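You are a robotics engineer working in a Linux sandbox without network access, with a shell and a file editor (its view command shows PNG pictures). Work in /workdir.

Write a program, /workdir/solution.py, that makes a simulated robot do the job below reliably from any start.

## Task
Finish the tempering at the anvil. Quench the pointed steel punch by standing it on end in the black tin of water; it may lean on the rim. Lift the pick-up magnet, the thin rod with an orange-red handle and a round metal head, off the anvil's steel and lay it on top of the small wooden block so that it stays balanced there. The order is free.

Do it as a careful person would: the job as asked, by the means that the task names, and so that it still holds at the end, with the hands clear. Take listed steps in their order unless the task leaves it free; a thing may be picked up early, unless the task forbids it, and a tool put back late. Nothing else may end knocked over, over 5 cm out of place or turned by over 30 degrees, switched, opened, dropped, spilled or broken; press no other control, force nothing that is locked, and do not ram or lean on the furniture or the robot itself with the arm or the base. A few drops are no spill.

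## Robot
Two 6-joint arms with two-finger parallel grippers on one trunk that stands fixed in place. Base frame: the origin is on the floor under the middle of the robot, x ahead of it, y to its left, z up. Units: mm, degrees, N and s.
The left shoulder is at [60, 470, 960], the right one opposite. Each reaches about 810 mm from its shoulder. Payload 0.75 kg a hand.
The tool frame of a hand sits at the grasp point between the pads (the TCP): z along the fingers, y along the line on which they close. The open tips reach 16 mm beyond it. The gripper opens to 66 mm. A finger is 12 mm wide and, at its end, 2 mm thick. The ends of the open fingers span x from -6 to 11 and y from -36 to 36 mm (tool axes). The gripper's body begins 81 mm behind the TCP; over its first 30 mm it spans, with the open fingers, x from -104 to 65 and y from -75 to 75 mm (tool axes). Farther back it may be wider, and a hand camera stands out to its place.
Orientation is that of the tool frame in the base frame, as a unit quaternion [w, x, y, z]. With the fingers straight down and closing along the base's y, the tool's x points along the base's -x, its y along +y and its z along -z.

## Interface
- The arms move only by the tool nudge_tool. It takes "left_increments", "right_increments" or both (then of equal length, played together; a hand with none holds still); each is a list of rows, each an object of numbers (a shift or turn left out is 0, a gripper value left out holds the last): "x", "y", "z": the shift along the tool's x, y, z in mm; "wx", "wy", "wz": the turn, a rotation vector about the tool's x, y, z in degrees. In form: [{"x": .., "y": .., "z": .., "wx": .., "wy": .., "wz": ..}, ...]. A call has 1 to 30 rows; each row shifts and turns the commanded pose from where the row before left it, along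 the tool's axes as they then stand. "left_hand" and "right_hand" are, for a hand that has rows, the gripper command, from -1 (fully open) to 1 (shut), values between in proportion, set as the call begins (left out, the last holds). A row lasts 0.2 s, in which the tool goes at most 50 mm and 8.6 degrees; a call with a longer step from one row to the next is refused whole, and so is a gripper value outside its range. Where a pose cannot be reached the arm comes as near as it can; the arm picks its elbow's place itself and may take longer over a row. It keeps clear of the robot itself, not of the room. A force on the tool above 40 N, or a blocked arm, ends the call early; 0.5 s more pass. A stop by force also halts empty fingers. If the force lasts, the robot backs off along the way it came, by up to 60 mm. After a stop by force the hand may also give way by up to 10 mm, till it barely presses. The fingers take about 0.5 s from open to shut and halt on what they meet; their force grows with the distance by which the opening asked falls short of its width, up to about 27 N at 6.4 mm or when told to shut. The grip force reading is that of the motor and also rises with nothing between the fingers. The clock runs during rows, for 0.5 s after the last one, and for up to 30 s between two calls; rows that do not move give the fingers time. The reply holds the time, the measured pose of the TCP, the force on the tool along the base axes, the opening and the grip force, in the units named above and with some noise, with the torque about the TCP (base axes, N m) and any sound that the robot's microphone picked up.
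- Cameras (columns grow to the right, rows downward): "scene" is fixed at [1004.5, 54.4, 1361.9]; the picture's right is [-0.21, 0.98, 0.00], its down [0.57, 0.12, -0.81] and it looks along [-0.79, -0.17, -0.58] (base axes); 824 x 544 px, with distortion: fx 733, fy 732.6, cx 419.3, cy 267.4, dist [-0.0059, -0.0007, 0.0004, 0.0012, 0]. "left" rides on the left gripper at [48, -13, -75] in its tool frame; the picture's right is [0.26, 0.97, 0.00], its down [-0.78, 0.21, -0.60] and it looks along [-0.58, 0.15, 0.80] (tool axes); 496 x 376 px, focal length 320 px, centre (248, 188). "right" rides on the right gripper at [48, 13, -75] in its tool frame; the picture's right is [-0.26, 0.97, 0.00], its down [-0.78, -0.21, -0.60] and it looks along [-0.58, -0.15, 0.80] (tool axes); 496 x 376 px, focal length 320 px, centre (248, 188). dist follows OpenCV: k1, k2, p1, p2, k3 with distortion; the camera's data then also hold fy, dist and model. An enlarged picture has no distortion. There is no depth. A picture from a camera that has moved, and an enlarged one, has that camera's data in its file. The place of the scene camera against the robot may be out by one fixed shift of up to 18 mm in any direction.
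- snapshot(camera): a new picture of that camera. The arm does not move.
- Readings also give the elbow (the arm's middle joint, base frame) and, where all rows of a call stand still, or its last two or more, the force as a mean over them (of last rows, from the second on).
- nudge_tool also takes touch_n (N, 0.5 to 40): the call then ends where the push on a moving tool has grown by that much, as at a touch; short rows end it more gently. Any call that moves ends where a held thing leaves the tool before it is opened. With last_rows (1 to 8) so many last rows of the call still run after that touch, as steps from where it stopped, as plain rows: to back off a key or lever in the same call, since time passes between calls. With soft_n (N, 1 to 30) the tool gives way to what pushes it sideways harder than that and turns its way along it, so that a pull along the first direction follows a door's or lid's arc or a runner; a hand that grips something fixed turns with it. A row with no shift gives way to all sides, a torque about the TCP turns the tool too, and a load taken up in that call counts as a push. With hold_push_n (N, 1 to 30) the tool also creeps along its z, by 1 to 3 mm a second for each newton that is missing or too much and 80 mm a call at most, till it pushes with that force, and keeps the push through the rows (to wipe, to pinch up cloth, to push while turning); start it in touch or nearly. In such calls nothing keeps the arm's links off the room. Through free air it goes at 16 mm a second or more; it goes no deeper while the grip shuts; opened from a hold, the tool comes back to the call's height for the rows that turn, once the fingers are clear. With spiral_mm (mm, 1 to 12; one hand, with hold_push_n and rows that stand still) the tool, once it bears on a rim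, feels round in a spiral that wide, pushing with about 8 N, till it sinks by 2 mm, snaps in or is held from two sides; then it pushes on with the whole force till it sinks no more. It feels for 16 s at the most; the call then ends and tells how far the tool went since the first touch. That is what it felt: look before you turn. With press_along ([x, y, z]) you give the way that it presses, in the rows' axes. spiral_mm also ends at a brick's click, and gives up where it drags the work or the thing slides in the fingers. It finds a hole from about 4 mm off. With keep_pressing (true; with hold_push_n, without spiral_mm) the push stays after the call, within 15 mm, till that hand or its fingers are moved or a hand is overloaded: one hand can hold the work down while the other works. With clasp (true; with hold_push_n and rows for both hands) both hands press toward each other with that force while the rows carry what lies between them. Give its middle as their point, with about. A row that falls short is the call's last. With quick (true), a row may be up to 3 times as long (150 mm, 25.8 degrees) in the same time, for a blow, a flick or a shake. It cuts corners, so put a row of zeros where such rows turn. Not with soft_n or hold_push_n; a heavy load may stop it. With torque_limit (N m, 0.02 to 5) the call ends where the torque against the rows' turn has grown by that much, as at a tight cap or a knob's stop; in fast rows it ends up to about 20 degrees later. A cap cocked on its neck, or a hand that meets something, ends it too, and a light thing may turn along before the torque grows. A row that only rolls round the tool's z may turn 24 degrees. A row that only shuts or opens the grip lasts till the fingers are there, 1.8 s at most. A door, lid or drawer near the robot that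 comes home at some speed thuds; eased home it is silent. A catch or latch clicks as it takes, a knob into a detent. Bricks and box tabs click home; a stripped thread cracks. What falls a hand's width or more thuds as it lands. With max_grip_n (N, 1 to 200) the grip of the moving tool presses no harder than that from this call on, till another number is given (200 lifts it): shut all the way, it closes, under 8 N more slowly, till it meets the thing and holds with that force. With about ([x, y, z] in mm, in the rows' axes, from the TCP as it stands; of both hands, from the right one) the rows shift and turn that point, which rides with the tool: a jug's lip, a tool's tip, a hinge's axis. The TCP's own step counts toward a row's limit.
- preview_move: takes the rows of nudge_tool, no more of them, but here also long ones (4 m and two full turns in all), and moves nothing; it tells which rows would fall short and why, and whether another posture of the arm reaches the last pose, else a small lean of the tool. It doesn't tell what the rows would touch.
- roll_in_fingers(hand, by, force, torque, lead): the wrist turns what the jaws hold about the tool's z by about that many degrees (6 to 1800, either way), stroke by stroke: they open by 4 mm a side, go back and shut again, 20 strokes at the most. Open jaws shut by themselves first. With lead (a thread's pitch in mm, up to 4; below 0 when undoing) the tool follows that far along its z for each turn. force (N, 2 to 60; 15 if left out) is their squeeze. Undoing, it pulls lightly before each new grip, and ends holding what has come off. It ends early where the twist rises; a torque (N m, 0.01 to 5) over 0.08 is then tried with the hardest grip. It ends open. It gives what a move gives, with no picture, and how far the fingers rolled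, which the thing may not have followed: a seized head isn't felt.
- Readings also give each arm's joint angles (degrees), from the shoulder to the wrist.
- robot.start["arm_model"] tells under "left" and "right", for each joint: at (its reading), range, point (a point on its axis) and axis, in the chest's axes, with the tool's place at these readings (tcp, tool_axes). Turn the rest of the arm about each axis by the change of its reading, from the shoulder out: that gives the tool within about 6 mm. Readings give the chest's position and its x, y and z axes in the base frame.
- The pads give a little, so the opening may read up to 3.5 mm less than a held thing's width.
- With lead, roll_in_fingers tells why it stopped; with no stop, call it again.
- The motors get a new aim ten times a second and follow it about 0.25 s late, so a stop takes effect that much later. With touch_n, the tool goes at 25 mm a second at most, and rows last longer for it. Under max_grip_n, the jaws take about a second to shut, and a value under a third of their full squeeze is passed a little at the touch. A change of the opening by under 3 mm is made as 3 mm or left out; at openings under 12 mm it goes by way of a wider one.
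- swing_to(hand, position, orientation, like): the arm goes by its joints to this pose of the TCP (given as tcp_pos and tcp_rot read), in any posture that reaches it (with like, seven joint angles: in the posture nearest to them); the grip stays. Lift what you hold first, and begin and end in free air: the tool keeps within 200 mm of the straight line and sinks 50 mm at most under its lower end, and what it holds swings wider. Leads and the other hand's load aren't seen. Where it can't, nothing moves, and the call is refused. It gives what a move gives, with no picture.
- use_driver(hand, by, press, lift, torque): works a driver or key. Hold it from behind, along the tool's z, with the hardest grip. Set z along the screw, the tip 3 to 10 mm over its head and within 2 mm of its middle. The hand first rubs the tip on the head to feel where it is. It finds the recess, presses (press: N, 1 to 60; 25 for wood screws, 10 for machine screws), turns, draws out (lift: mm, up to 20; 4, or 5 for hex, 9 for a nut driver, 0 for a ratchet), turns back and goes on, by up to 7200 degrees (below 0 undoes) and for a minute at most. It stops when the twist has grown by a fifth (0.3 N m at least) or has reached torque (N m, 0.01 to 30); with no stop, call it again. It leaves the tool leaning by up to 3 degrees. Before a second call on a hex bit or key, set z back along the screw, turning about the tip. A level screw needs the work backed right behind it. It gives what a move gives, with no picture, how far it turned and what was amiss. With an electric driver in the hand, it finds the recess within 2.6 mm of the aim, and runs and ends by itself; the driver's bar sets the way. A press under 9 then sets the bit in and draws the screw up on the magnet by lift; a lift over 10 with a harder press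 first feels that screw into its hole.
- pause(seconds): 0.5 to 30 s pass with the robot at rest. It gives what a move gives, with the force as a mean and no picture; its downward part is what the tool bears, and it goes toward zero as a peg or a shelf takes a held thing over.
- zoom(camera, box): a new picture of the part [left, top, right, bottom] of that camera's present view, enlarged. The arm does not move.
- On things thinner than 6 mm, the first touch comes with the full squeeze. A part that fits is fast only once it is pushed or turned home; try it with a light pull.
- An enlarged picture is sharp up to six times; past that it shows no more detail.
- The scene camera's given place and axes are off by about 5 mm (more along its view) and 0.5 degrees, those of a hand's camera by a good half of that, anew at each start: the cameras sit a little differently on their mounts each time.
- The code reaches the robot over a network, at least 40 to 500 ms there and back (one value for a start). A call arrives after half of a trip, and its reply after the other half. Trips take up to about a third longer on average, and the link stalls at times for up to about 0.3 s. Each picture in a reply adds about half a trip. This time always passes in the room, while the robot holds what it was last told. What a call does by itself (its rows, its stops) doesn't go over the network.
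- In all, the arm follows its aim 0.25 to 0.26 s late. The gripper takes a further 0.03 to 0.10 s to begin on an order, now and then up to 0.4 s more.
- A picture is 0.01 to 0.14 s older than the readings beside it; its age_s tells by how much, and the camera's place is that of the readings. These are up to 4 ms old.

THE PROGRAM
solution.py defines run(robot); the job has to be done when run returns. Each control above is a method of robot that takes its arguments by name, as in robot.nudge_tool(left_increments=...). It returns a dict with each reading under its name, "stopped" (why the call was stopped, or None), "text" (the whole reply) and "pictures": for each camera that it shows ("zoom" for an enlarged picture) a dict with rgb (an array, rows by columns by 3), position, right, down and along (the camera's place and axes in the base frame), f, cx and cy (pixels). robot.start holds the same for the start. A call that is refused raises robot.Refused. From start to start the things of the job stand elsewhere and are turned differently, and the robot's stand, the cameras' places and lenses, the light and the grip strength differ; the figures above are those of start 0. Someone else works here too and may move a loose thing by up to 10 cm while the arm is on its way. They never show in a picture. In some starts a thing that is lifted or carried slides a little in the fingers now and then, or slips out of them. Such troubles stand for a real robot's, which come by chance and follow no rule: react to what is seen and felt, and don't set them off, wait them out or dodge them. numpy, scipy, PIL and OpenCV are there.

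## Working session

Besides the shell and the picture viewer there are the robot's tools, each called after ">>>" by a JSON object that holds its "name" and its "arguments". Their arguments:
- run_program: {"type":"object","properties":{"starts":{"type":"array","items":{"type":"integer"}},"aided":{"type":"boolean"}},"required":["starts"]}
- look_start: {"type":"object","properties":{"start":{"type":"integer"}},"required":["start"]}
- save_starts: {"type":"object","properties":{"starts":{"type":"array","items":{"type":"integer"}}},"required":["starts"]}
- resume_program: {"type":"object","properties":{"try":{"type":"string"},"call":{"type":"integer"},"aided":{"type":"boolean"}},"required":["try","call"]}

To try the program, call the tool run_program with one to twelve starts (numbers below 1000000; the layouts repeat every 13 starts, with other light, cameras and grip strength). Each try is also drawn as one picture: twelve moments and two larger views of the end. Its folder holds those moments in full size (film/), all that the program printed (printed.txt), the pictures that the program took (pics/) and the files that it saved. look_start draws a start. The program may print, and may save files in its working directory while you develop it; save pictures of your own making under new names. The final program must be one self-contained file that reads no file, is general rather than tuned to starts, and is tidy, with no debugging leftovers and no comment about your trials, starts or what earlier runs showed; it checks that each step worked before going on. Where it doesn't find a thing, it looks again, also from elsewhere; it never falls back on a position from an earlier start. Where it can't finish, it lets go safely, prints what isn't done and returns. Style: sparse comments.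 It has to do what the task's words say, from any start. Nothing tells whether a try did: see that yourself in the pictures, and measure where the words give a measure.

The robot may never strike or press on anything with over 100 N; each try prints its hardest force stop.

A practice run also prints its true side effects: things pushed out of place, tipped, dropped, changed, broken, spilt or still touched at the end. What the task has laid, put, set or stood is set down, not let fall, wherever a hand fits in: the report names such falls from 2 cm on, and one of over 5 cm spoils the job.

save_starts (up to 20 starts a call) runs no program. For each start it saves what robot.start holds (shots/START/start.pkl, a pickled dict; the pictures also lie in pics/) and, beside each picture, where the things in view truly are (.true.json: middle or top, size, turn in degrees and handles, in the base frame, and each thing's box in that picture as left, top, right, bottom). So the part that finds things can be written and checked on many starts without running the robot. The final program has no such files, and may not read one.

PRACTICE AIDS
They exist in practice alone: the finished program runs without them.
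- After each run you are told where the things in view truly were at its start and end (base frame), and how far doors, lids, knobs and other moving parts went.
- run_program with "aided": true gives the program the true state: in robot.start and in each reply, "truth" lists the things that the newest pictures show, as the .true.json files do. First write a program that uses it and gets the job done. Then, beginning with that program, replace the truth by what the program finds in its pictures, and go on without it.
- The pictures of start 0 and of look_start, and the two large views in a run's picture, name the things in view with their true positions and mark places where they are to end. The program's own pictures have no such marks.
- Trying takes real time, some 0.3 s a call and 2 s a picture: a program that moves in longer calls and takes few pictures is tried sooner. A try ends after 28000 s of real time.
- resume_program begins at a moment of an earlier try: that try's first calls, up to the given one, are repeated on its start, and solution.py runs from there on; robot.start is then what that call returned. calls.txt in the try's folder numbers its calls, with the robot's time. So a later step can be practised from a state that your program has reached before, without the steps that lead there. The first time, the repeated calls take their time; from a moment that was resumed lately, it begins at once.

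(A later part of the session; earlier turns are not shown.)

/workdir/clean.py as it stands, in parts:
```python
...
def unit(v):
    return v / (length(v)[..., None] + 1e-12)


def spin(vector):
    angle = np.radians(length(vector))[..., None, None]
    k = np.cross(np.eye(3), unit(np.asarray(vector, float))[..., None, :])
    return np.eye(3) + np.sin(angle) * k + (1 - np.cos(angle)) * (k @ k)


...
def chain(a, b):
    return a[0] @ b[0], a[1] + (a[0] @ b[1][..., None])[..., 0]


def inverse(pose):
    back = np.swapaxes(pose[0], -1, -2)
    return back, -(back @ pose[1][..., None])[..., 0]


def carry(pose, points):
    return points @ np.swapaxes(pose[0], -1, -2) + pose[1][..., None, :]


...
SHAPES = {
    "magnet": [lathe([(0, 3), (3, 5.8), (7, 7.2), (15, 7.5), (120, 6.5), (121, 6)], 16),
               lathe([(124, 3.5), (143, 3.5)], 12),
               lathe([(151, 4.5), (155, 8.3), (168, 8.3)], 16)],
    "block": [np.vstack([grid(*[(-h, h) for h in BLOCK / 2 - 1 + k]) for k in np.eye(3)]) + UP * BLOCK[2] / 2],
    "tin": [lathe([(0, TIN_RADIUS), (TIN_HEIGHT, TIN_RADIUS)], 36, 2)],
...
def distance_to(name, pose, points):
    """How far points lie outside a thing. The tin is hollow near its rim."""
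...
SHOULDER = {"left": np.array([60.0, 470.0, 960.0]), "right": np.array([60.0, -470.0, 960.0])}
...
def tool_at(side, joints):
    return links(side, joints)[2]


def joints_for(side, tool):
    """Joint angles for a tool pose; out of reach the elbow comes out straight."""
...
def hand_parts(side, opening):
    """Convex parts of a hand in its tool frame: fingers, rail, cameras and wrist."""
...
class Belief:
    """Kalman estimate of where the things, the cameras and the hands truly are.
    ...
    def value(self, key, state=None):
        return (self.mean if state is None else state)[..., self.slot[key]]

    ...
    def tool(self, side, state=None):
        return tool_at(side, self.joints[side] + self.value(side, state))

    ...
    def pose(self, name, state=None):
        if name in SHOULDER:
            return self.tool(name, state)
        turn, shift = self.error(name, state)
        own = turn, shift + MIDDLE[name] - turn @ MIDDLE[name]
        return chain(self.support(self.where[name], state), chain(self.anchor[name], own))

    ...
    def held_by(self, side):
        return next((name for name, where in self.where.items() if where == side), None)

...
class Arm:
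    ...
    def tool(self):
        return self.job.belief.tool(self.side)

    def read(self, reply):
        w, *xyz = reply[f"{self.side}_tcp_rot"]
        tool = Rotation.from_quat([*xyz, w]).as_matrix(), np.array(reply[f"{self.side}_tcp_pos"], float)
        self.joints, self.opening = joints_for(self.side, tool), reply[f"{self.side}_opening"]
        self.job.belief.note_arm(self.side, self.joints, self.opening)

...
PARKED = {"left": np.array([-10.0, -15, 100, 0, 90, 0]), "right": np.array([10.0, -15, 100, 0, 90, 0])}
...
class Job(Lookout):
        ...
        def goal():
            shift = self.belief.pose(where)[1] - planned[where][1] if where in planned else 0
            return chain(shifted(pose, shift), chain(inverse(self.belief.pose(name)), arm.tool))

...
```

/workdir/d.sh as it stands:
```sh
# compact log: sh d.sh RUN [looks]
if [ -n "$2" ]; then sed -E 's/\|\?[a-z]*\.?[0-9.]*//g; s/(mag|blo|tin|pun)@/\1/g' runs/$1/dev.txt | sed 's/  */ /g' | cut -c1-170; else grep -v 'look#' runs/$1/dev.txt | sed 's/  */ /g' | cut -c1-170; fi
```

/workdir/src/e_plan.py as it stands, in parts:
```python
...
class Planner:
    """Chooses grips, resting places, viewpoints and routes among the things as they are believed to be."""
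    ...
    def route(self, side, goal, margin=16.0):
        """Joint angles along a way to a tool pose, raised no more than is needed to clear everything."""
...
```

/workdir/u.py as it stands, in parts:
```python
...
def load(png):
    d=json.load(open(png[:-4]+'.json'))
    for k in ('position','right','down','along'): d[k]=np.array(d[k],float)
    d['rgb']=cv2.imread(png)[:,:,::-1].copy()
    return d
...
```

```bash
cd /workdir && python3 - <<'E'
import re,glob,collections,numpy as np
R=collections.defaultdict(list)
for f in sorted(glob.glob('runs/01[123]*/dev.txt')):
    if 'start8' in f: continue
    for l in open(f):
        m=re.match(r'\s*\d+ look#(\d+) (\w+) ([^|=]*)',l)
        if not m: continue
        where=dict(re.findall(r'(\w\w\w)@(\w)',l))
        for n,v in re.findall(r'([a-z]{3})(\.\d+|1\.00)',m.group(3)):
            w=where.get(n); w='h' if w in('l','r') else w
            R[(n,'scene' if m.group(2)=='scene' else 'hand',w)].append((float(v),f[5:-8],m.group(1)))
for k in sorted(R,key=str):
    v=sorted(R[k]); print(k,len(v),'med %.2f'%np.median([x[0] for x in v]),v[:5])
E
```

```text
('blo', 'hand', 'a') 113 med 0.82 [(0.03, '011_start0', '29'), (0.06, '013_start9', '31'), (0.09, '013_start10', '29'), (0.29, '013_start9', '29'), (0.45, '012_start4', '7')]
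('blo', 'scene', 'a') 266 med 0.89 [(0.5, '013_start11', '12'), (0.54, '013_start11', '10'), (0.6, '013_start11', '14'), (0.62, '011_start1', '14'), (0.66, '013_start11', '3')]
('mag', 'hand', 'a') 43 med 0.74 [(0.08, '011_start1', '13'), (0.37, '013_start12', '5'), (0.4, '013_start10', '5'), (0.42, '013_start12', '8'), (0.44, '012_start5', '5')]
('mag', 'hand', 'b') 39 med 0.66 [(0.32, '013_start9', '31'), (0.43, '013_start2', '29'), (0.44, '012_start5', '15'), (0.47, '013_start5', '36'), (0.49, '013_start5', '31')]
('mag', 'hand', 'h') 26 med 0.71 [(0.45, '013_start20', '15'), (0.54, '012_start7', '21'), (0.54, '012_start7', '23'), (0.56, '013_start20', '13'), (0.6, '013_start10', '11')]
('mag', 'scene', 'a') 70 med 0.71 [(0.52, '013_start2', '8'), (0.53, '012_start2', '8'), (0.54, '012_start3', '8'), (0.57, '012_start5', '2'), (0.57, '013_start10', '8')]
('mag', 'scene', 'b') 166 med 0.67 [(0.03, '011_start0', '12'), (0.28, '011_start1', '25'), (0.46, '013_start5', '16'), (0.48, '013_start2', '32'), (0.49, '013_start2', '38')]
('mag', 'scene', 'h') 28 med 0.61 [(0.48, '012_start2', '10'), (0.48, '013_start2', '10'), (0.49, '012_start2', '12'), (0.51, '013_start2', '12'), (0.54, '013_start11', '10')]
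('pun', 'hand', 'a') 126 med 0.68 [(0.38, '012_start5', '5'), (0.39, '012_start3', '17'), (0.44, '013_start20', '13'), (0.44, '013_start9', '11'), (0.47, '013_start10', '13')]
('pun', 'hand', 'h') 71 med 0.76 [(0.36, '013_start12', '33'), (0.39, '013_start9', '29'), (0.43, '013_start10', '29'), (0.48, '012_start7', '41'), (0.51, '012_start7', '31')]
('pun', 'hand', 't') 4 med 0.61 [(0.53, '013_start12', '39'), (0.56, '013_start10', '35'), (0.66, '013_start9', '35'), (0.72, '012_start7', '47')]
('pun', 'scene', 'a') 189 med 0.64 [(0.12, '013_start5', '37'), (0.2, '012_start3', '18'), (0.2, '012_start3', '19'), (0.26, '012_start5', '6'), (0.45, '012_start4', '18')]
('pun', 'scene', 'h') 33 med 0.70 [(0.26, '012_start7', '42'), (0.46, '013_start5', '24'), (0.48, '012_start7', '34'), (0.52, '011_start0', '18'), (0.52, '013_start9', '20')]
('pun', 'scene', 't') 32 med 0.72 [(0.12, '013_start5', '38'), (0.26, '011_start0', '34'), (0.47, '012_start6', '34'), (0.52, '013_start12', '40'), (0.54, '013_start10', '37')]
('tin', 'hand', 'a') 62 med 0.61 [(0.48, '011_start1', '21'), (0.49, '011_start0', '31'), (0.49, '012_start4', '31'), (0.49, '013_start11', '31'), (0.5, '013_start12', '37')]
('tin', 'scene', 'a') 243 med 0.64 [(0.12, '013_start12', '34'), (0.47, '013_start5', '38'), (0.48, '012_start5', '6'), (0.48, '012_start7', '48'), (0.48, '013_start5', '6')]
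```

```bash
cd /workdir && sh d.sh 013_start20 | head -30; sh d.sh 012_start7 | head -50; cat t_plan.py
```

```text
 11 grip magnet left s=118 a=-42 r=-0 flip=True lee 1
 23 TROUBLE the punch has moved
 23 grip magnet left s=118 a=-42 r=0 flip=True lee 2
 42 sink 32 False at [-0.6 0.2 31.4] rot 0.2 Fmax 29
 46 sink 20 False at [-0.7 -0.2 20. ] rot 0.1 Fmax 25
 50 sink -1.0 True at [ 1.4 -0.8 0.4] rot 0.4 Fmax 32
 52 shut 13.9
 56 place magnet anvil [518. -30. 728.] h=180
 70 sink 18 False at [-0.4 2.1 19.1] rot 0.7 Fmax 28
 75 sink -8 True at [ 2. -2.1 1.2] rot 0.7 Fmax 29
 85 grip magnet right s=122 a=-42 r=5 flip=False lee 8
 85 TROUBLE there is no free way for the left hand
 85 grip magnet right s=122 a=-42 r=5 flip=False lee 8
 85 TROUBLE there is no free way for the left hand
 85 grip magnet right s=122 a=-42 r=5 flip=False lee 8
 85 TROUBLE there is no free way for the left hand
 85 grip magnet right s=122 a=-42 r=5 flip=False lee 8
 85 TROUBLE there is no free way for the left hand
 85 grip punch left s=51 a=0 r=-15 flip=True lee 6
 85 TROUBLE there is no free way for the right hand
 85 grip punch left s=51 a=0 r=-15 flip=True lee 6
 85 TROUBLE there is no free way for the right hand
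 85 grip punch left s=51 a=0 r=-15 flip=True lee 6
 85 TROUBLE there is no free way for the right hand
 85 grip punch left s=51 a=0 r=-15 flip=True lee 6
 85 TROUBLE there is no free way for the right hand
 85 grip punch left s=51 a=0 r=-15 flip=True lee 6
 85 TROUBLE there is no free way for the right hand
 85 grip punch left s=51 a=0 r=-15 flip=True lee 6
 85 TROUBLE there is no free way for the right hand
 9 grip magnet right s=65 a=12 r=-30 flip=True lee 2
 34 sink 32 False at [-1.2 -0.1 29.9] rot 0.2 Fmax 24
 34 TROUBLE the magnet has moved
 41 grip magnet right s=65 a=12 r=-25 flip=True lee 2
 52 sink 32 False at [ 0.9 -0.4 32.2] rot 0.2 Fmax 26
 59 sink 20 False at [ 2.6 1.3 24.4] rot 0.9 Fmax 15
 63 sink -8 True at [4.1 1.2 7.4] rot 1.0 Fmax 33
 65 TROUBLE the fingers met something above the magnet
 69 grip magnet right s=65 a=12 r=-25 flip=True lee 2
 82 sink 32 False at [ 1.9 0.3 34.2] rot 0.5 Fmax 30
 88 sink 20 False at [-0.1 -1.5 17.8] rot 0.2 Fmax 26
 92 sink -8 True at [3.3 1.6 7. ] rot 0.8 Fmax 31
 94 TROUBLE the fingers met something above the magnet
 97 grip magnet left s=118 a=-42 r=-0 flip=True lee 2
 118 sink 32 False at [ 0.1 0.8 31.2] rot 0.3 Fmax 27
 127 sink 20 False at [ 0.2 1.9 17.2] rot 0.1 Fmax 19
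 133 sink -8 True at [ 3.7 -1.5 -1.1] rot 0.9 Fmax 37
 136 shut 14.1
 140 place magnet block [ 515. -116. 788.] h=140
 150 sink 18 False at [-0.4 0.8 15. ] rot 0.5 Fmax 35
 154 sink -12 True at [ 2. -2. 2.3] rot 0.7 Fmax 29
 166 grip punch left s=38 a=-6 r=-15 flip=True lee 7
 184 sink 32 False at [-0.5 0.4 30.5] rot 0.3 Fmax 18
 190 sink 20 False at [ 0. 0.9 19.1] rot 0.1 Fmax 12
 193 sink -8 True at [ 1.6 -0.6 4.5] rot 0.3 Fmax 28
 196 shut 23.3
 200 place punch anvil [519. 51. 732.] h=30
 209 sink 18 False at [-0.8 0.6 13.1] rot 0.2 Fmax 21
 214 sink -12 True at [ 1.4 -1. 0.1] rot 0.2 Fmax 29
 225 grip punch left s=19 a=36 r=-15 flip=True lee 5
 243 sink 32 False at [-0.3 1.1 31.3] rot 0.5 Fmax 25
 250 sink 20 False at [ 0.9 -1.9 21.6] rot 0.5 Fmax 15
 253 sink -8 True at [ 1.1 -2.1 4.7] rot 0.5 Fmax 36
 256 shut 22.2
 260 place punch tin [499. 189. 788.] h=50
 269 TROUBLE the punch has moved
 269 place punch tin [499. 188. 788.] h=50
 284 sink 18 False at [-1.7 -0.5 16.3] rot 0.3 Fmax 22
 289 sink -12 True at [ 0.6 -1.8 -2.6] rot 0.7 Fmax 10
 308 calls 152 cpu 68
import sys,time,pickle
from t_fit import *
exec(open('src/e_plan.py').read())
def foot(n,p): return carry(p,np.vstack(SHAPES[n]) if n not in LENGTH else grid((10,LENGTH[n]-10),(0,),(0,)))
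def describe(name,b,side,tool,pose):
    g=chain(inverse(pose),tool); z=g[0][:,2]
    return f"{side[0].upper()} s={g[1][0]:.0f} a={np.degrees(np.arcsin(z[0])):.0f} r={np.degrees(np.arctan2(z[1],-z[2])):.0f} q={joints_for(side,tool)[[1,2,4]].round().astype(int)} room={Planner.clearance(P,carry(tool,np.vstack(hand_parts(side,LEAVING[name]))),name):.0f}"
PARK={'left':np.array([-10,-15,100,0,90,0.]),'right':np.array([10,-15,100,0,90,0.])}
for i in map(int,sys.argv[1:]):
    TP=true_poses(truth(i)); b=Belief()
    for s in SHOULDER: b.note_arm(s,PARK[s],66)
    for n in TP: b.put(n,TP[n],'anvil',[0]*6)
    P=Planner(b,[foot(n,p) for n,p in TP.items()]); t=time.time()
    for name in ('magnet','punch'):
        for leg in range(3):
            line=''
            try:
                side,tool=P.choose_grip(name); line=f'{i} {name} pick '+describe(name,b,side,tool,b.pose(name))
                pose=b.pose(name); g=chain(inverse(pose),tool); r=np.degrees(np.arctan2(g[0][1,2],-g[0][2,2]))
                b.note_arm(side,joints_for(side,tool),20); b.put(name,(pose[0]@about('x',r),pose[1]),side,[0]*6)
                where,place=P.choose_place(name); goal=chain(place,chain(inverse(b.pose(name)),tool))
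                flat=place if where=='tin' else (about('z',bearing(place[0][:,0])),place[1])
                line+=f' -> {where} {middle_of(name,place).round()} h={bearing(place[0][:,2 if where=="tin" else 0]):.0f} '+describe(name,b,side,goal,flat)
                J=P.route(side,shifted(goal,UP*(105 if where=='tin' else 25))); line+=f' dq={np.ptp(J,axis=0).max():.0f} q4={J[:,2].min():.0f} top={tool_at(side,J)[1][:,2].max():.0f}'
                b.put(name,flat,where,[0]*6); b.note_arm(side,PARK[side],66); print(line)
                if where!='anvil': break
            except (Trouble,ValueError) as e: print(i,name,'TROUBLE',e,line); break
    print(f'   {time.time()-t:.1f}s')
```

```bash
cd /workdir && cat > t_route.py <<'E'
import sys,pickle
exec(open('clean.py').read())
np.set_printoptions(precision=1,suppress=True,linewidth=200)
run=sys.argv[1]; views=pickle.load(open(f'runs/{run}/views.pkl','rb'))
k=int(sys.argv[2]); kk,cam,pose,P,d=next(v for v in views if v[0]==k)
b=Belief(); b.__dict__.update(d)
print(b.joints, b.where)
E
python3 -i t_route.py 013_start20 18 <<'E'
side='left'; start=b.tool(side); goal=tool_at(side,PARKED[side]); ends=joints_for(side,start),joints_for(side,goal); print(ends, start[1], goal[1])
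share=np.linspace(0,1,15)[:,None]; turn,arc=tool_at(side,ends[0]+share*(ends[1]-ends[0])); print(np.hstack([arc,joints_for(side,(turn,arc))]))
E
```

```text
{'left': array([-57.2,  59.5,  50.9,  46.4,  49.6, -86.4]), 'right': array([ 28. ,  32.5,  78.9,  49.9,  48.2, 101.4])} {'magnet': 'anvil', 'block': 'anvil', 'tin': 'anvil', 'punch': 'anvil'}
(array([-57.5,  59.6,  51. ,  46.1,  47.5, -86.9]), array([-10., -15., 100.,  -0.,  90.,   0.])) [504.2 -30.3 812.6] [ 351.6  418.6 1092.1]
[[ 504.2  -30.3  812.6  -57.5   59.6   51.    46.1   47.5  -86.9]
 [ 523.7    7.5  843.   -54.2   54.2   54.5   42.9   50.6  -80.7]
 [ 537.9   47.   872.1  -50.8   48.9   58.    39.6   53.6  -74.5]
 [ 546.5   87.5  899.8  -47.4   43.6   61.5   36.3   56.6  -68.3]
 [ 549.7  128.2  926.   -44.    38.3   65.    33.    59.7  -62.1]
 [ 547.6  168.4  950.7  -40.6   32.9   68.5   29.7   62.7  -55.9]
 [ 540.4  207.4  973.6  -37.2   27.6   72.    26.4   65.7  -49.7]
 [ 528.4  244.6  994.9  -33.8   22.3   75.5   23.1   68.8  -43.5]
 [ 512.2  279.5 1014.3  -30.4   17.    79.    19.8   71.8  -37.3]
 [ 492.   311.5 1032.   -27.    11.6   82.5   16.5   74.8  -31. ]
 [ 468.5  340.3 1047.8  -23.6    6.3   86.    13.2   77.9  -24.8]
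 [ 442.1  365.6 1061.7  -20.2    1.    89.5    9.9   80.9  -18.6]
 [ 413.5  387.2 1073.7  -16.8   -4.3   93.     6.6   83.9  -12.4]
 [ 383.1  404.9 1083.9  -13.4   -9.7   96.5    3.3   87.    -6.2]
 [ 351.6  418.6 1092.1  -10.   -15.   100.    -0.    90.     0. ]]>>> >>> >>> 
```

```bash
cd /workdir && sh d.sh 013_start12 looks | sed -n '38,62p'; ls runs/013_start12 runs/013_start12/film; sh d.sh 013_start20 looks | sed -n '3,10p'; cat > t_log.py <<'E'
import sys,pickle
exec(open('clean.py').read())
np.set_printoptions(precision=0,suppress=True,linewidth=200)
log=pickle.load(open(f'runs/{sys.argv[1]}/log.pkl','rb')); a,b=map(float,sys.argv[2:4])
for i,(n,kw,r) in enumerate(log):
    if a<=r.get('t',-1)<=b:
        s=next((d for d in SHOULDER if d+'_increments' in kw),None)
        T={t['name']:np.array(t['centre']) for t in r.get('truth') or []}
        print(i,'%.1f'%r['t'],n,(s,len(kw[s+'_increments']),np.array(r[s+'_tcp_pos']),np.array(r[s+'_contact_force']),r[s+'_opening']) if s else kw.get('camera'),{k[-5:]:v for k,v in T.items() if k in('old tin','stout centre punch','magnet handle')} or '', r.get('stopped') or '')
E
python3 t_log.py 013_start12 155 180 | sed 's/array//g'
```

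```text
 108 place punch anvil [491. -3. 731.] h=0
 114 look#23 right pun.82 => magb[-4,-2,-1] bloa[-2,0,0] tina[-4,1,1] punr[-1,1,1] lead 0.27
 114 look#24 scene mag.53 => magb[-4,-2,-1] bloa[-2,0,0] tina[-4,1,1] punr[-1,1,1] lead 0.27
 116 sink 18 False at [-0.6 0.2 14.5] rot 0.5 Fmax 26
 121 sink -8 True at [2.1 3.2 1.6] rot 0.9 Fmax 24
 123 look#25 right pun.73 => magb[-4,-2,-1] bloa[-2,0,0] tina[-4,1,1] punr[-1,1,-1] lead 0.27
 123 look#26 scene => magb[-4,-2,-1] bloa[-2,0,0] tina[-4,1,1] punr[-1,1,-1] lead 0.27
 130 look#27 right pun.69 => magb[-4,-3,-1] bloa[-1,0,0] tina[-4,0,1] puna[-1,1,0] lead 0.34
 130 look#28 scene mag.53 => magb[-4,-3,-1] bloa[-1,0,0] tina[-4,0,1] puna[-1,1,0] lead 0.34
 130 grip punch left s=19 a=42 r=0 flip=True lee 8
 145 look#29 left mag.58 blo.88 pun.73 => magb[-4,-3,-1] bloa[0,1,-1] tina[-4,1,1] puna[-2,1,0] lead 0.41
 145 look#30 scene mag.62 blo.70 tin.55 pun.63 => magb[-4,-3,-1] bloa[-1,0,0] tina[-4,1,1] puna[-2,0,0] lead 0.48
 153 sink 32 False at [-1.2 -1.3 31.2] rot 0.2 Fmax 23
 153 look#31 left blo.91 pun.78 => magb[-4,-3,-1] bloa[-1,0,0] tina[-4,1,1] puna[-3,1,0] lead 0.53
 153 look#32 scene mag.62 blo.70 tin.58 pun.62 => magb[-4,-3,-1] bloa[-2,0,0] tina[-4,1,1] puna[-3,1,0] lead 0.57
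 159 sink 20 False at [-0.8 -2.1 21.5] rot 0.2 Fmax 20
 161 sink 2.5 False at [-1.6 -0.8 2.4] rot 0.3 Fmax 23
 163 shut 21.7
 167 place punch tin [442. 175. 785.] h=20
 173 look#33 left pun.36| => magb[-4,-3,-1] bloa[-2,0,0] tina[6,-6,1] punl[-4,2,0] lead 0.51
 173 look#34 scene tin.12| => magb[-4,-3,-1] bloa[-1,0,0] tina[-4,0,0] punl[-4,2,0] lead 0.51
 173 TROUBLE the tin has moved
 173 place punch tin [431. 184. 784.] h=-10
 180 look#35 left pun.78 => magb[-4,-3,-1] bloa[-1,0,0] tina[-4,0,0] punl[-3,2,-1] lead 0.51
 180 look#36 scene tin.61 pun.81 => magb[-4,-3,-1] bloa[-2,0,0] tina[-4,1,0] punl[-4,2,1] lead 0.51
runs/013_start12:
calls.txt
dev.txt
film
film.png
log.pkl
pics
printed.txt
solution.py
views.pkl

runs/013_start12/film:
00_0s.png
01_22s.png
02_33s.png
03_52s.png
04_63s.png
05_85s.png
06_97s.png
07_120s.png
08_138s.png
09_167s.png
10_189s.png
11_212s.png
 11 look#3 scene => maga[8,-13,0] bloa[6,-10,0] tina[7,-7,0] puna[8,-16,0] lead 0.02
 11 look#4 scene => maga[8,-13,0] bloa[6,-10,0] tina[7,-7,0] puna[8,-16,0] lead 0.02
 11 grip magnet left s=118 a=-42 r=-0 flip=True lee 1
 18 look#5 left blo.71 => maga[5,-8,0] bloa[3,-4,0] tina[4,-2,0] puna[5,-11,0] lead 0.02
 18 look#6 scene blo.97 tin.60 => maga[5,-7,0] bloa[3,-4,0] tina[4,-2,1] puna[5,-11,0] lead 0.02
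 23 look#7 right mag.83 blo.90 pun.52 => maga[3,-12,0] bloa[2,-8,0] tina[3,-6,0] puna[3,-8,0] lead 0.01
 23 TROUBLE the punch has moved
 23 grip magnet left s=118 a=-42 r=0 flip=True lee 2
92 157.2 nudge_tool ('left', 2, ([462.,   8., 761.]), ([-9., 17.,  6.]), 39.9) {'punch': ([500.,   1., 731.]), 'd tin': ([450., 176., 764.]), 'andle': ([ 519., -151.,  788.])} 
93 158.6 nudge_tool ('left', 4, ([462.,   9., 752.]), ([-6., 11.,  7.]), 39.9) {'punch': ([500.,   1., 731.]), 'd tin': ([450., 176., 764.]), 'andle': ([ 519., -151.,  788.])} 
94 160.0 nudge_tool ('left', 4, ([461.,  11., 735.]), ([-11.,  18.,   8.]), 39.9) {'punch': ([500.,   1., 731.]), 'd tin': ([450., 176., 764.]), 'andle': ([ 519., -151.,  788.])} 
95 160.9 nudge_tool ('left', 2, ([461.,  10., 732.]), ([-12.,  18.,   8.]), 39.9) {'punch': ([500.,   1., 731.]), 'd tin': ([450., 176., 764.]), 'andle': ([ 519., -151.,  788.])} 
96 162.1 nudge_tool ('left', 3, ([462.,  10., 733.]), ([-4.,  5., -1.]), 39.9) {'punch': ([500.,   1., 731.]), 'd tin': ([450., 176., 764.]), 'andle': ([ 519., -151.,  788.])} 
97 163.3 nudge_tool ('left', 2, ([462.,  10., 733.]), ([ 2., -8., -0.]), 21.7) {'punch': ([500.,   0., 731.]), 'd tin': ([450., 176., 764.]), 'andle': ([ 519., -151.,  788.])} 
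98 167.0 nudge_tool ('left', 16, ([462.,  12., 756.]), ([  8., -15.,  -5.]), 21.7) {'punch': ([498.,   3., 745.]), 'd tin': ([450., 176., 764.]), 'andle': ([ 519., -151.,  788.])} 
99 173.3 nudge_tool ('left', 28, ([446., 176., 932.]), ([ 8., -4.,  3.]), 21.7) {'punch': ([436., 171., 886.]), 'd tin': ([440., 183., 764.]), 'andle': ([ 519., -151.,  788.])} 
102 179.5 nudge_tool ('left', 20, ([428., 183., 931.]), ([13., -8.,  1.]), 21.7) {'punch': ([434., 182., 888.]), 'd tin': ([440., 183., 764.]), 'andle': ([ 519., -151.,  788.])} 
```

```bash
cd /workdir && grep -n -i -E 'tin|side|moved' runs/013_start12/printed.txt | head; sed -n 99,101p runs/013_start12/calls.txt | cut -c1-200; cat > t_path.py <<'E'
import sys,pickle
exec(open('clean.py').read())
np.set_printoptions(precision=0,suppress=True,linewidth=200)
run=sys.argv[1]; log=pickle.load(open(f'runs/{run}/log.pkl','rb')); views=pickle.load(open(f'runs/{run}/views.pkl','rb'))
i=int(sys.argv[2]); k=int(sys.argv[3]); b=Belief(); b.__dict__.update(next(v for v in views if v[0]==k)[4])
n,kw,r=log[i]; side=next(d for d in SHOULDER if d+'_increments' in kw)
# replay backwards from the end
def rd(r): return Rotation.from_quat(np.roll(r[side+'_tcp_rot'],-1)).as_matrix(),np.array(r[side+'_tcp_pos'],float)
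t=rd(r); tools=[t]
for row in kw[side+'_increments'][::-1]:
    d=spin(np.array([row.get(a,0.) for a in('wx','wy','wz')])),np.array([row.get(a,0.) for a in 'xyz']); t=chain(t,inverse(d)); tools.append(t)
held=b.held_by(side); g=chain(inverse(b.tool(side)),b.pose(held)); tin=(np.eye(3),np.array(eval(sys.argv[4]),float))
print('start read',rd(log[i-1][2])[1])
for t in tools[::-1]:
    J=joints_for(side,t); tt=tool_at(side,J+b.value(side)); p=chain(tt,g); pts=carry(p,np.vstack(SHAPES[held]))
    print(t[1],J,'tip',carry(p,np.array([[116.,0,0]]))[0],'d %.0f'%distance_to('tin',tin,pts).min(), '%.0f'%distance_to('tin',tin,carry(tt,np.vstack(hand_parts(side,22)))).min())
E
python3 t_path.py 013_start12 99 33 '(446,177,720)'
```

```text
1:the magnet has moved
2:the tin has moved
99 173.3 s nudge_tool
100 173.3 s snapshot
101 173.9 s zoom
start read [462.  12. 756.]
[464.  10. 767.] [-59.  56.  65.  49.  48.  84.] tip [548.   0. 727.] d 124 70
[466.  10. 767.] [-59.  56.  65.  49.  48.  85.] tip [549.   1. 727.] d 124 69
[469.   6. 781.] [-59.  55.  65.  49.  48.  85.] tip [553.  -3. 742.] d 128 75
[474.  17. 785.] [-58.  55.  64.  46.  50.  86.] tip [558.  12. 745.] d 118 67
[479.  30. 788.] [-57.  54.  63.  43.  52.  88.] tip [561.  31. 745.] d 105 64
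[483.  44. 791.] [-55.  54.  63.  39.  55.  90.] tip [563.  51. 744.] d 92 59
[486.  59. 794.] [-54.  53.  62.  35.  58.  92.] tip [563.  71. 742.] d 78 56
[488.  72. 799.] [-52.  52.  62.  32.  61.  94.] tip [561.  89. 744.] d 65 46
[488.  81. 811.] [-51.  51.  61.  29.  64.  96.] tip [559. 101. 752.] d 56 42
[487.  88. 824.] [-50.  50.  60.  26.  66.  98.] tip [555. 112. 763.] d 49 41
[486.  95. 837.] [-49.  48.  60.  24.  69. 100.] tip [551. 121. 773.] d 46 42
[485. 102. 850.] [-48.  47.  59.  21.  72. 102.] tip [547. 130. 783.] d 42 43
[484. 108. 863.] [-47.  46.  58.  19.  76. 103.] tip [542. 138. 793.] d 37 49
[481. 117. 875.] [-45.  45.  56.  15.  80. 105.] tip [534. 148. 801.] d 32 55
[478. 125. 886.] [-44.  45.  54.  12.  84. 107.] tip [524. 157. 808.] d 26 64
[474. 132. 897.] [-42.  44.  53.   8.  87. 109.] tip [514. 164. 814.] d 21 73
[471. 138. 908.] [-41.  44.  51.   4.  91. 111.] tip [503. 169. 821.] d 18 81
[467. 144. 919.] [-39.  44.  49.   0.  95. 112.] tip [492. 173. 827.] d 18 90
[463. 148. 933.] [-37.  44.  48.  -3.  99. 113.] tip [483. 175. 838.] d 29 102
[459. 152. 945.] [-36.  44.  46.  -8. 102. 115.] tip [472. 175. 847.] d 40 114
[456. 156. 953.] [-34.  44.  45. -12. 105. 116.] tip [461. 174. 853.] d 50 121
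[453. 160. 959.] [-32.  44.  45. -16. 107. 118.] tip [452. 174. 857.] d 58 126
[451. 161. 944.] [-32.  45.  45. -16. 107. 118.] tip [447. 176. 842.] d 50 111
[449. 164. 941.] [-31.  45.  46. -19. 107. 119.] tip [440. 175. 838.] d 44 108
[447. 167. 941.] [-29.  45.  47. -23. 108. 122.] tip [432. 172. 838.] d 38 109
[446. 171. 943.] [-28.  45.  49. -27. 108. 125.] tip [425. 170. 840.] d 35 110
[445. 175. 943.] [-26.  46.  50. -31. 109. 128.] tip [418. 168. 841.] d 33 112
[446. 176. 932.] [-26.  46.  51. -31. 108. 129.] tip [417. 167. 830.] d 23 101
[446. 176. 932.] [-26.  46.  51. -31. 108. 129.] tip [417. 167. 830.] d 23 101
```

```bash
cd /workdir && python3 -i t_path.py 013_start12 99 33 '(446,177,720)' <<'E' 2>&1 | tail -42
goal=b.tool(side); b.joints[side]=joints_for(side,rd(log[98][2])); print(b.pose('tin')[1], b.value(side).round(2).tolist(), b.value('level'))
J=Planner(b,[]).route(side,goal)
for j in J: tt=tool_at(side,j); p=chain(tt,g); print(tt[1], j-b.value(side), 'tip',carry(p,np.array([[116.,0,0]]))[0],'d %.0f'%distance_to('tin',tin,carry(p,np.vstack(SHAPES[held]))).min())

E
```

```text
[445. 175. 943.] [-26.  46.  50. -31. 109. 128.] tip [418. 168. 841.] d 33 112
[446. 176. 932.] [-26.  46.  51. -31. 108. 129.] tip [417. 167. 830.] d 23 101
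[446. 176. 932.] [-26.  46.  51. -31. 108. 129.] tip [417. 167. 830.] d 23 101
>>> [446. 177. 721.] [-1.35, 0.2, -0.01, 3.65, 0.01, 1.39] [-0.]
>>> >>> ... [458.   3. 760.] [-59.  58.  65.  48.  48.  85.] tip [545.   5. 716.] d 121
[458.   3. 767.] [-59.  57.  65.  48.  49.  85.] tip [545.   5. 723.] d 121
[458.   3. 775.] [-59.  56.  65.  47.  49.  86.] tip [545.   5. 730.] d 121
[458.   3. 782.] [-59.  55.  65.  47.  49.  87.] tip [545.   5. 737.] d 121
[458.   3. 789.] [-59.  54.  65.  46.  50.  87.] tip [545.   5. 744.] d 121
[458.   3. 796.] [-59.  53.  66.  46.  50.  88.] tip [545.   5. 752.] d 121
[458.   3. 796.] [-59.  53.  66.  46.  50.  88.] tip [545.   5. 752.] d 121
[465.  18. 799.] [-58.  53.  65.  43.  53.  90.] tip [550.  25. 751.] d 107
[470.  32. 801.] [-56.  53.  64.  40.  56.  91.] tip [553.  45. 751.] d 94
[475.  46. 804.] [-55.  52.  63.  37.  58.  93.] tip [555.  63. 750.] d 81
[478.  59. 806.] [-54.  52.  62.  34.  61.  95.] tip [554.  81. 749.] d 68
[479.  71. 809.] [-52.  51.  62.  31.  64.  96.] tip [552.  97. 749.] d 57
[480.  83. 824.] [-51.  50.  61.  27.  68.  99.] tip [549. 112. 760.] d 47
[480.  93. 842.] [-49.  49.  59.  24.  72. 101.] tip [544. 125. 775.] d 42
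[480. 103. 860.] [-48.  47.  57.  20.  77. 104.] tip [538. 137. 790.] d 34
[478. 112. 879.] [-47.  46.  55.  17.  82. 106.] tip [531. 147. 805.] d 32
[476. 120. 898.] [-45.  46.  52.  14.  87. 108.] tip [524. 156. 821.] d 33
[474. 127. 909.] [-44.  45.  49.  11.  91. 109.] tip [516. 163. 829.] d 32
[471. 133. 915.] [-42.  45.  48.   8.  94. 110.] tip [507. 169. 831.] d 29
[468. 139. 921.] [-41.  46.  46.   5.  97. 111.] tip [499. 174. 835.] d 27
[465. 144. 928.] [-40.  46.  45.   2. 100. 112.] tip [490. 177. 839.] d 29
[462. 148. 930.] [-38.  46.  44.  -1. 102. 113.] tip [481. 179. 839.] d 29
[459. 152. 932.] [-37.  46.  43.  -5. 104. 114.] tip [472. 180. 839.] d 33
[456. 155. 929.] [-35.  46.  44.  -8. 105. 115.] tip [464. 180. 835.] d 33
[453. 158. 933.] [-34.  46.  44. -12. 106. 116.] tip [456. 179. 837.] d 41
[451. 161. 929.] [-33.  46.  45. -15. 106. 117.] tip [448. 177. 832.] d 44
[449. 163. 926.] [-31.  46.  46. -18. 106. 119.] tip [441. 175. 829.] d 39
[447. 166. 923.] [-30.  46.  48. -22. 106. 121.] tip [434. 173. 826.] d 32
[445. 169. 933.] [-28.  46.  47. -25. 108. 123.] tip [428. 171. 836.] d 34
[444. 173. 934.] [-27.  46.  48. -28. 109. 125.] tip [422. 169. 839.] d 33
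[443. 176. 936.] [-26.  46.  49. -31. 110. 128.] tip [417. 167. 842.] d 34
[443. 176. 936.] [-26.  46.  49. -31. 110. 128.] tip [417. 167. 842.] d 34
[443. 176. 934.] [-26.  46.  49. -31. 109. 128.] tip [417. 167. 840.] d 32
[443. 176. 931.] [-26.  46.  50. -31. 109. 128.] tip [417. 167. 837.] d 29
[443. 176. 929.] [-26.  46.  50. -31. 109. 128.] tip [417. 167. 835.] d 27
[443. 176. 927.] [-26.  46.  50. -31. 108. 129.] tip [417. 167. 832.] d 25
[443. 176. 924.] [-26.  46.  51. -31. 108. 129.] tip [417. 167. 830.] d 23
>>> 
```

```bash
cd /workdir && cat > t_slide.py <<'E'
import sys,pickle,glob
exec(open('clean.py').read())
np.set_printoptions(precision=0,suppress=True,linewidth=200)
for f in sorted(sum([glob.glob(f'runs/{p}*/log.pkl') for p in sys.argv[1:]],[])):
    log=pickle.load(open(f,'rb')); out=f[5:-8]; cur={}
    for n,kw,r in log:
        for side in SHOULDER:
            if side+'_opening' not in r: continue
            o=r[side+'_opening']; T={t['name']:t for t in r.get('truth') or []}
            name='stout centre punch' if 17<o<26 else 'magnet handle' if 9<o<17 else None
            if name is None:
                if side in cur: out+=' | '+cur[side][0][:3]+' '+' '.join(cur.pop(side)[3])
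                continue
            if name not in T or 'axis' not in T[name]: continue
            R=Rotation.from_quat(np.roll(r[side+'_tcp_rot'],-1)).as_matrix(); a=R.T@unit(np.array(T[name]['axis'],float)); c=R.T@(np.array(T[name]['centre'])-r[side+'_tcp_pos'])
            if side not in cur: cur[side]=[name[6:] if name[0]=='s' else name,a,c,[f'lever{c@a:.0f}'],(0,0)]
            a0=cur[side][1]; a=a*np.sign(a@a0); d=np.degrees(np.arctan2(np.cross(a0,a)[1],a0@a)); s=c@a-cur[side][2]@a0
            if abs(d-cur[side][4][0])>3.5 or abs(s-cur[side][4][1])>5: cur[side][3].append(f"t{r['t']:.0f}:{d:.0f}deg,{s:.0f}mm"); cur[side][4]=(d,s)
    print(out)
E
python3 t_slide.py 011 012 013
```

```text
011_start0 | mag lever-38
011_start1 | mag lever-29 t61:-5deg,-4mm
012_start2 | mag lever-27
012_start3 | mag lever-39 t52:1deg,6mm
012_start4 | mag lever10
012_start5 | mag lever-17 t74:-2deg,7mm
012_start6 | mag lever-6
012_start7 | mag lever-51
013_start10 | mag lever-19
013_start11 | mag lever-36
013_start12 | mag lever-22
013_start2 | mag lever-27
013_start20 | mag lever-51 t66:1deg,5mm
013_start5 | mag lever-20 t73:-2deg,7mm
013_start8 | mag lever-6
013_start9 | mag lever-1
```

```bash
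cd /workdir && python3 - <<'E'
import pickle
log=pickle.load(open('runs/013_start12/log.pkl','rb'))
for i in (97,98,99,100,102):
    print(i,[t for t in log[i][2].get('truth') or [] if 'punch' in t['name']])
E
```

```text
97 [{'name': 'stout centre punch', 'centre': [500.0, 0.0, 731.0], 'size': [116.0, 22.0, 22.0], 'yaw': 1.0, 'tilt': 0, 'foot_top_z': [720.0, 742.0]}]
98 [{'name': 'stout centre punch', 'centre': [498.0, 3.0, 745.0], 'size': [116.0, 22.0, 22.0], 'yaw': 2.0, 'tilt': 24, 'foot_top_z': [711.0, 778.0]}]
99 [{'name': 'stout centre punch', 'centre': [436.0, 171.0, 886.0], 'size': [116.0, 22.0, 22.0], 'yaw': -157.0, 'tilt': 106, 'foot_top_z': [827.0, 945.0]}]
100 [{'name': 'stout centre punch', 'centre': [436.0, 171.0, 886.0], 'size': [116.0, 22.0, 22.0], 'yaw': -157.0, 'tilt': 106, 'foot_top_z': [827.0, 945.0]}]
102 [{'name': 'stout centre punch', 'centre': [434.0, 182.0, 888.0], 'size': [116.0, 22.0, 22.0], 'yaw': -23.0, 'tilt': 86, 'foot_top_z': [829.0, 947.0]}]
```

```bash
cd /workdir && cat > t_swing.py <<'E'
import sys,pickle,glob
exec(open('clean.py').read())
np.set_printoptions(precision=0,suppress=True,linewidth=200)
for d in sorted(sum([glob.glob(f'runs/{p}*') for p in sys.argv[1:]],[])):
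    views=pickle.load(open(d+'/views.pkl','rb')); out=d[5:]; prev=None
    for k,cam,pose,P,st in views:
        b=Belief(); b.__dict__.update(st); w=b.where.get('punch')
        if w in SHOULDER:
            g=chain(inverse(b.pose('punch')),b.tool(w)); a=np.degrees(np.arcsin(g[0][0,2])); s=f' {g[1][0]:.0f}/{a:.0f}'
            if prev is None: out+=' | '
            if s!=prev: out+=s
            prev=s
        else: prev=None
    print(out,' plan:',[' '.join(l.split()[4:6]) for l in open(d+'/dev.txt') if 'grip punch' in l][:4])
E
python3 t_swing.py 011 012 013
```

```text
011_start0 |  62/6 64/7 63/5 64/7 63/6 64/7 |  21/46 20/52 21/52  plan: ['s=56 a=6', 's=19 a=42']
011_start1 |  22/38 23/42 20/40  plan: ['s=19 a=36']
012_start2 |  52/-6 51/-7 51/-6 51/-7  plan: ['s=51 a=-0', 's=51 a=0', 's=51 a=0', 's=51 a=0']
012_start3 |  58/6 57/6 58/6 57/6 |  20/45 22/45  plan: ['s=22 a=42', 's=56 a=6', 's=19 a=42']
012_start4 |  54/17 55/18 52/18 55/18 |  21/43 23/45  plan: ['s=54 a=18', 's=19 a=42']
012_start5 |  53/18 58/18 55/17 57/17 |  19/43 20/43 22/42 21/43 21/42 20/44 21/43 21/44 21/43 21/42 22/42 20/44 21/43  plan: ['s=54 a=18', 's=19 a=42']
012_start6 |  54/24 52/24 53/24 |  21/44 21/43 20/44  plan: ['s=53 a=24', 's=19 a=42']
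012_start7 |  38/-5 35/-7 34/-7 35/-7 |  38/35 19/50 17/51 17/50 18/51  plan: ['s=38 a=-6', 's=19 a=36']
013_start10 |  54/23 56/24 53/24 55/23 |  18/56 19/56 19/59  plan: ['s=53 a=24', 's=19 a=42']
013_start11 |  59/-0 60/-0 59/-0 |  21/43 20/46 22/45  plan: ['s=56 a=0', 's=19 a=42']
013_start12 |  54/23 53/23 |  18/69 18/68 19/69 19/71  plan: ['s=53 a=24', 's=19 a=42']
013_start2 |  53/1 52/0 52/1 51/1 |  19/42 21/42  plan: ['s=51 a=-0', 's=19 a=42']
013_start20  plan: ['s=51 a=0', 's=51 a=0', 's=51 a=0', 's=51 a=0']
013_start5 |  52/18 56/17 53/16 55/16 |  20/42 16/42  plan: ['s=54 a=18', 's=19 a=42']
013_start8  plan: ['s=56 a=0', 's=56 a=0', 's=56 a=0', 's=22 a=48']
013_start9 |  51/-13 51/-11 50/-11 51/-12 |  18/66 19/61 17/61 18/60 17/59  plan: ['s=53 a=-12', 's=19 a=42']
```

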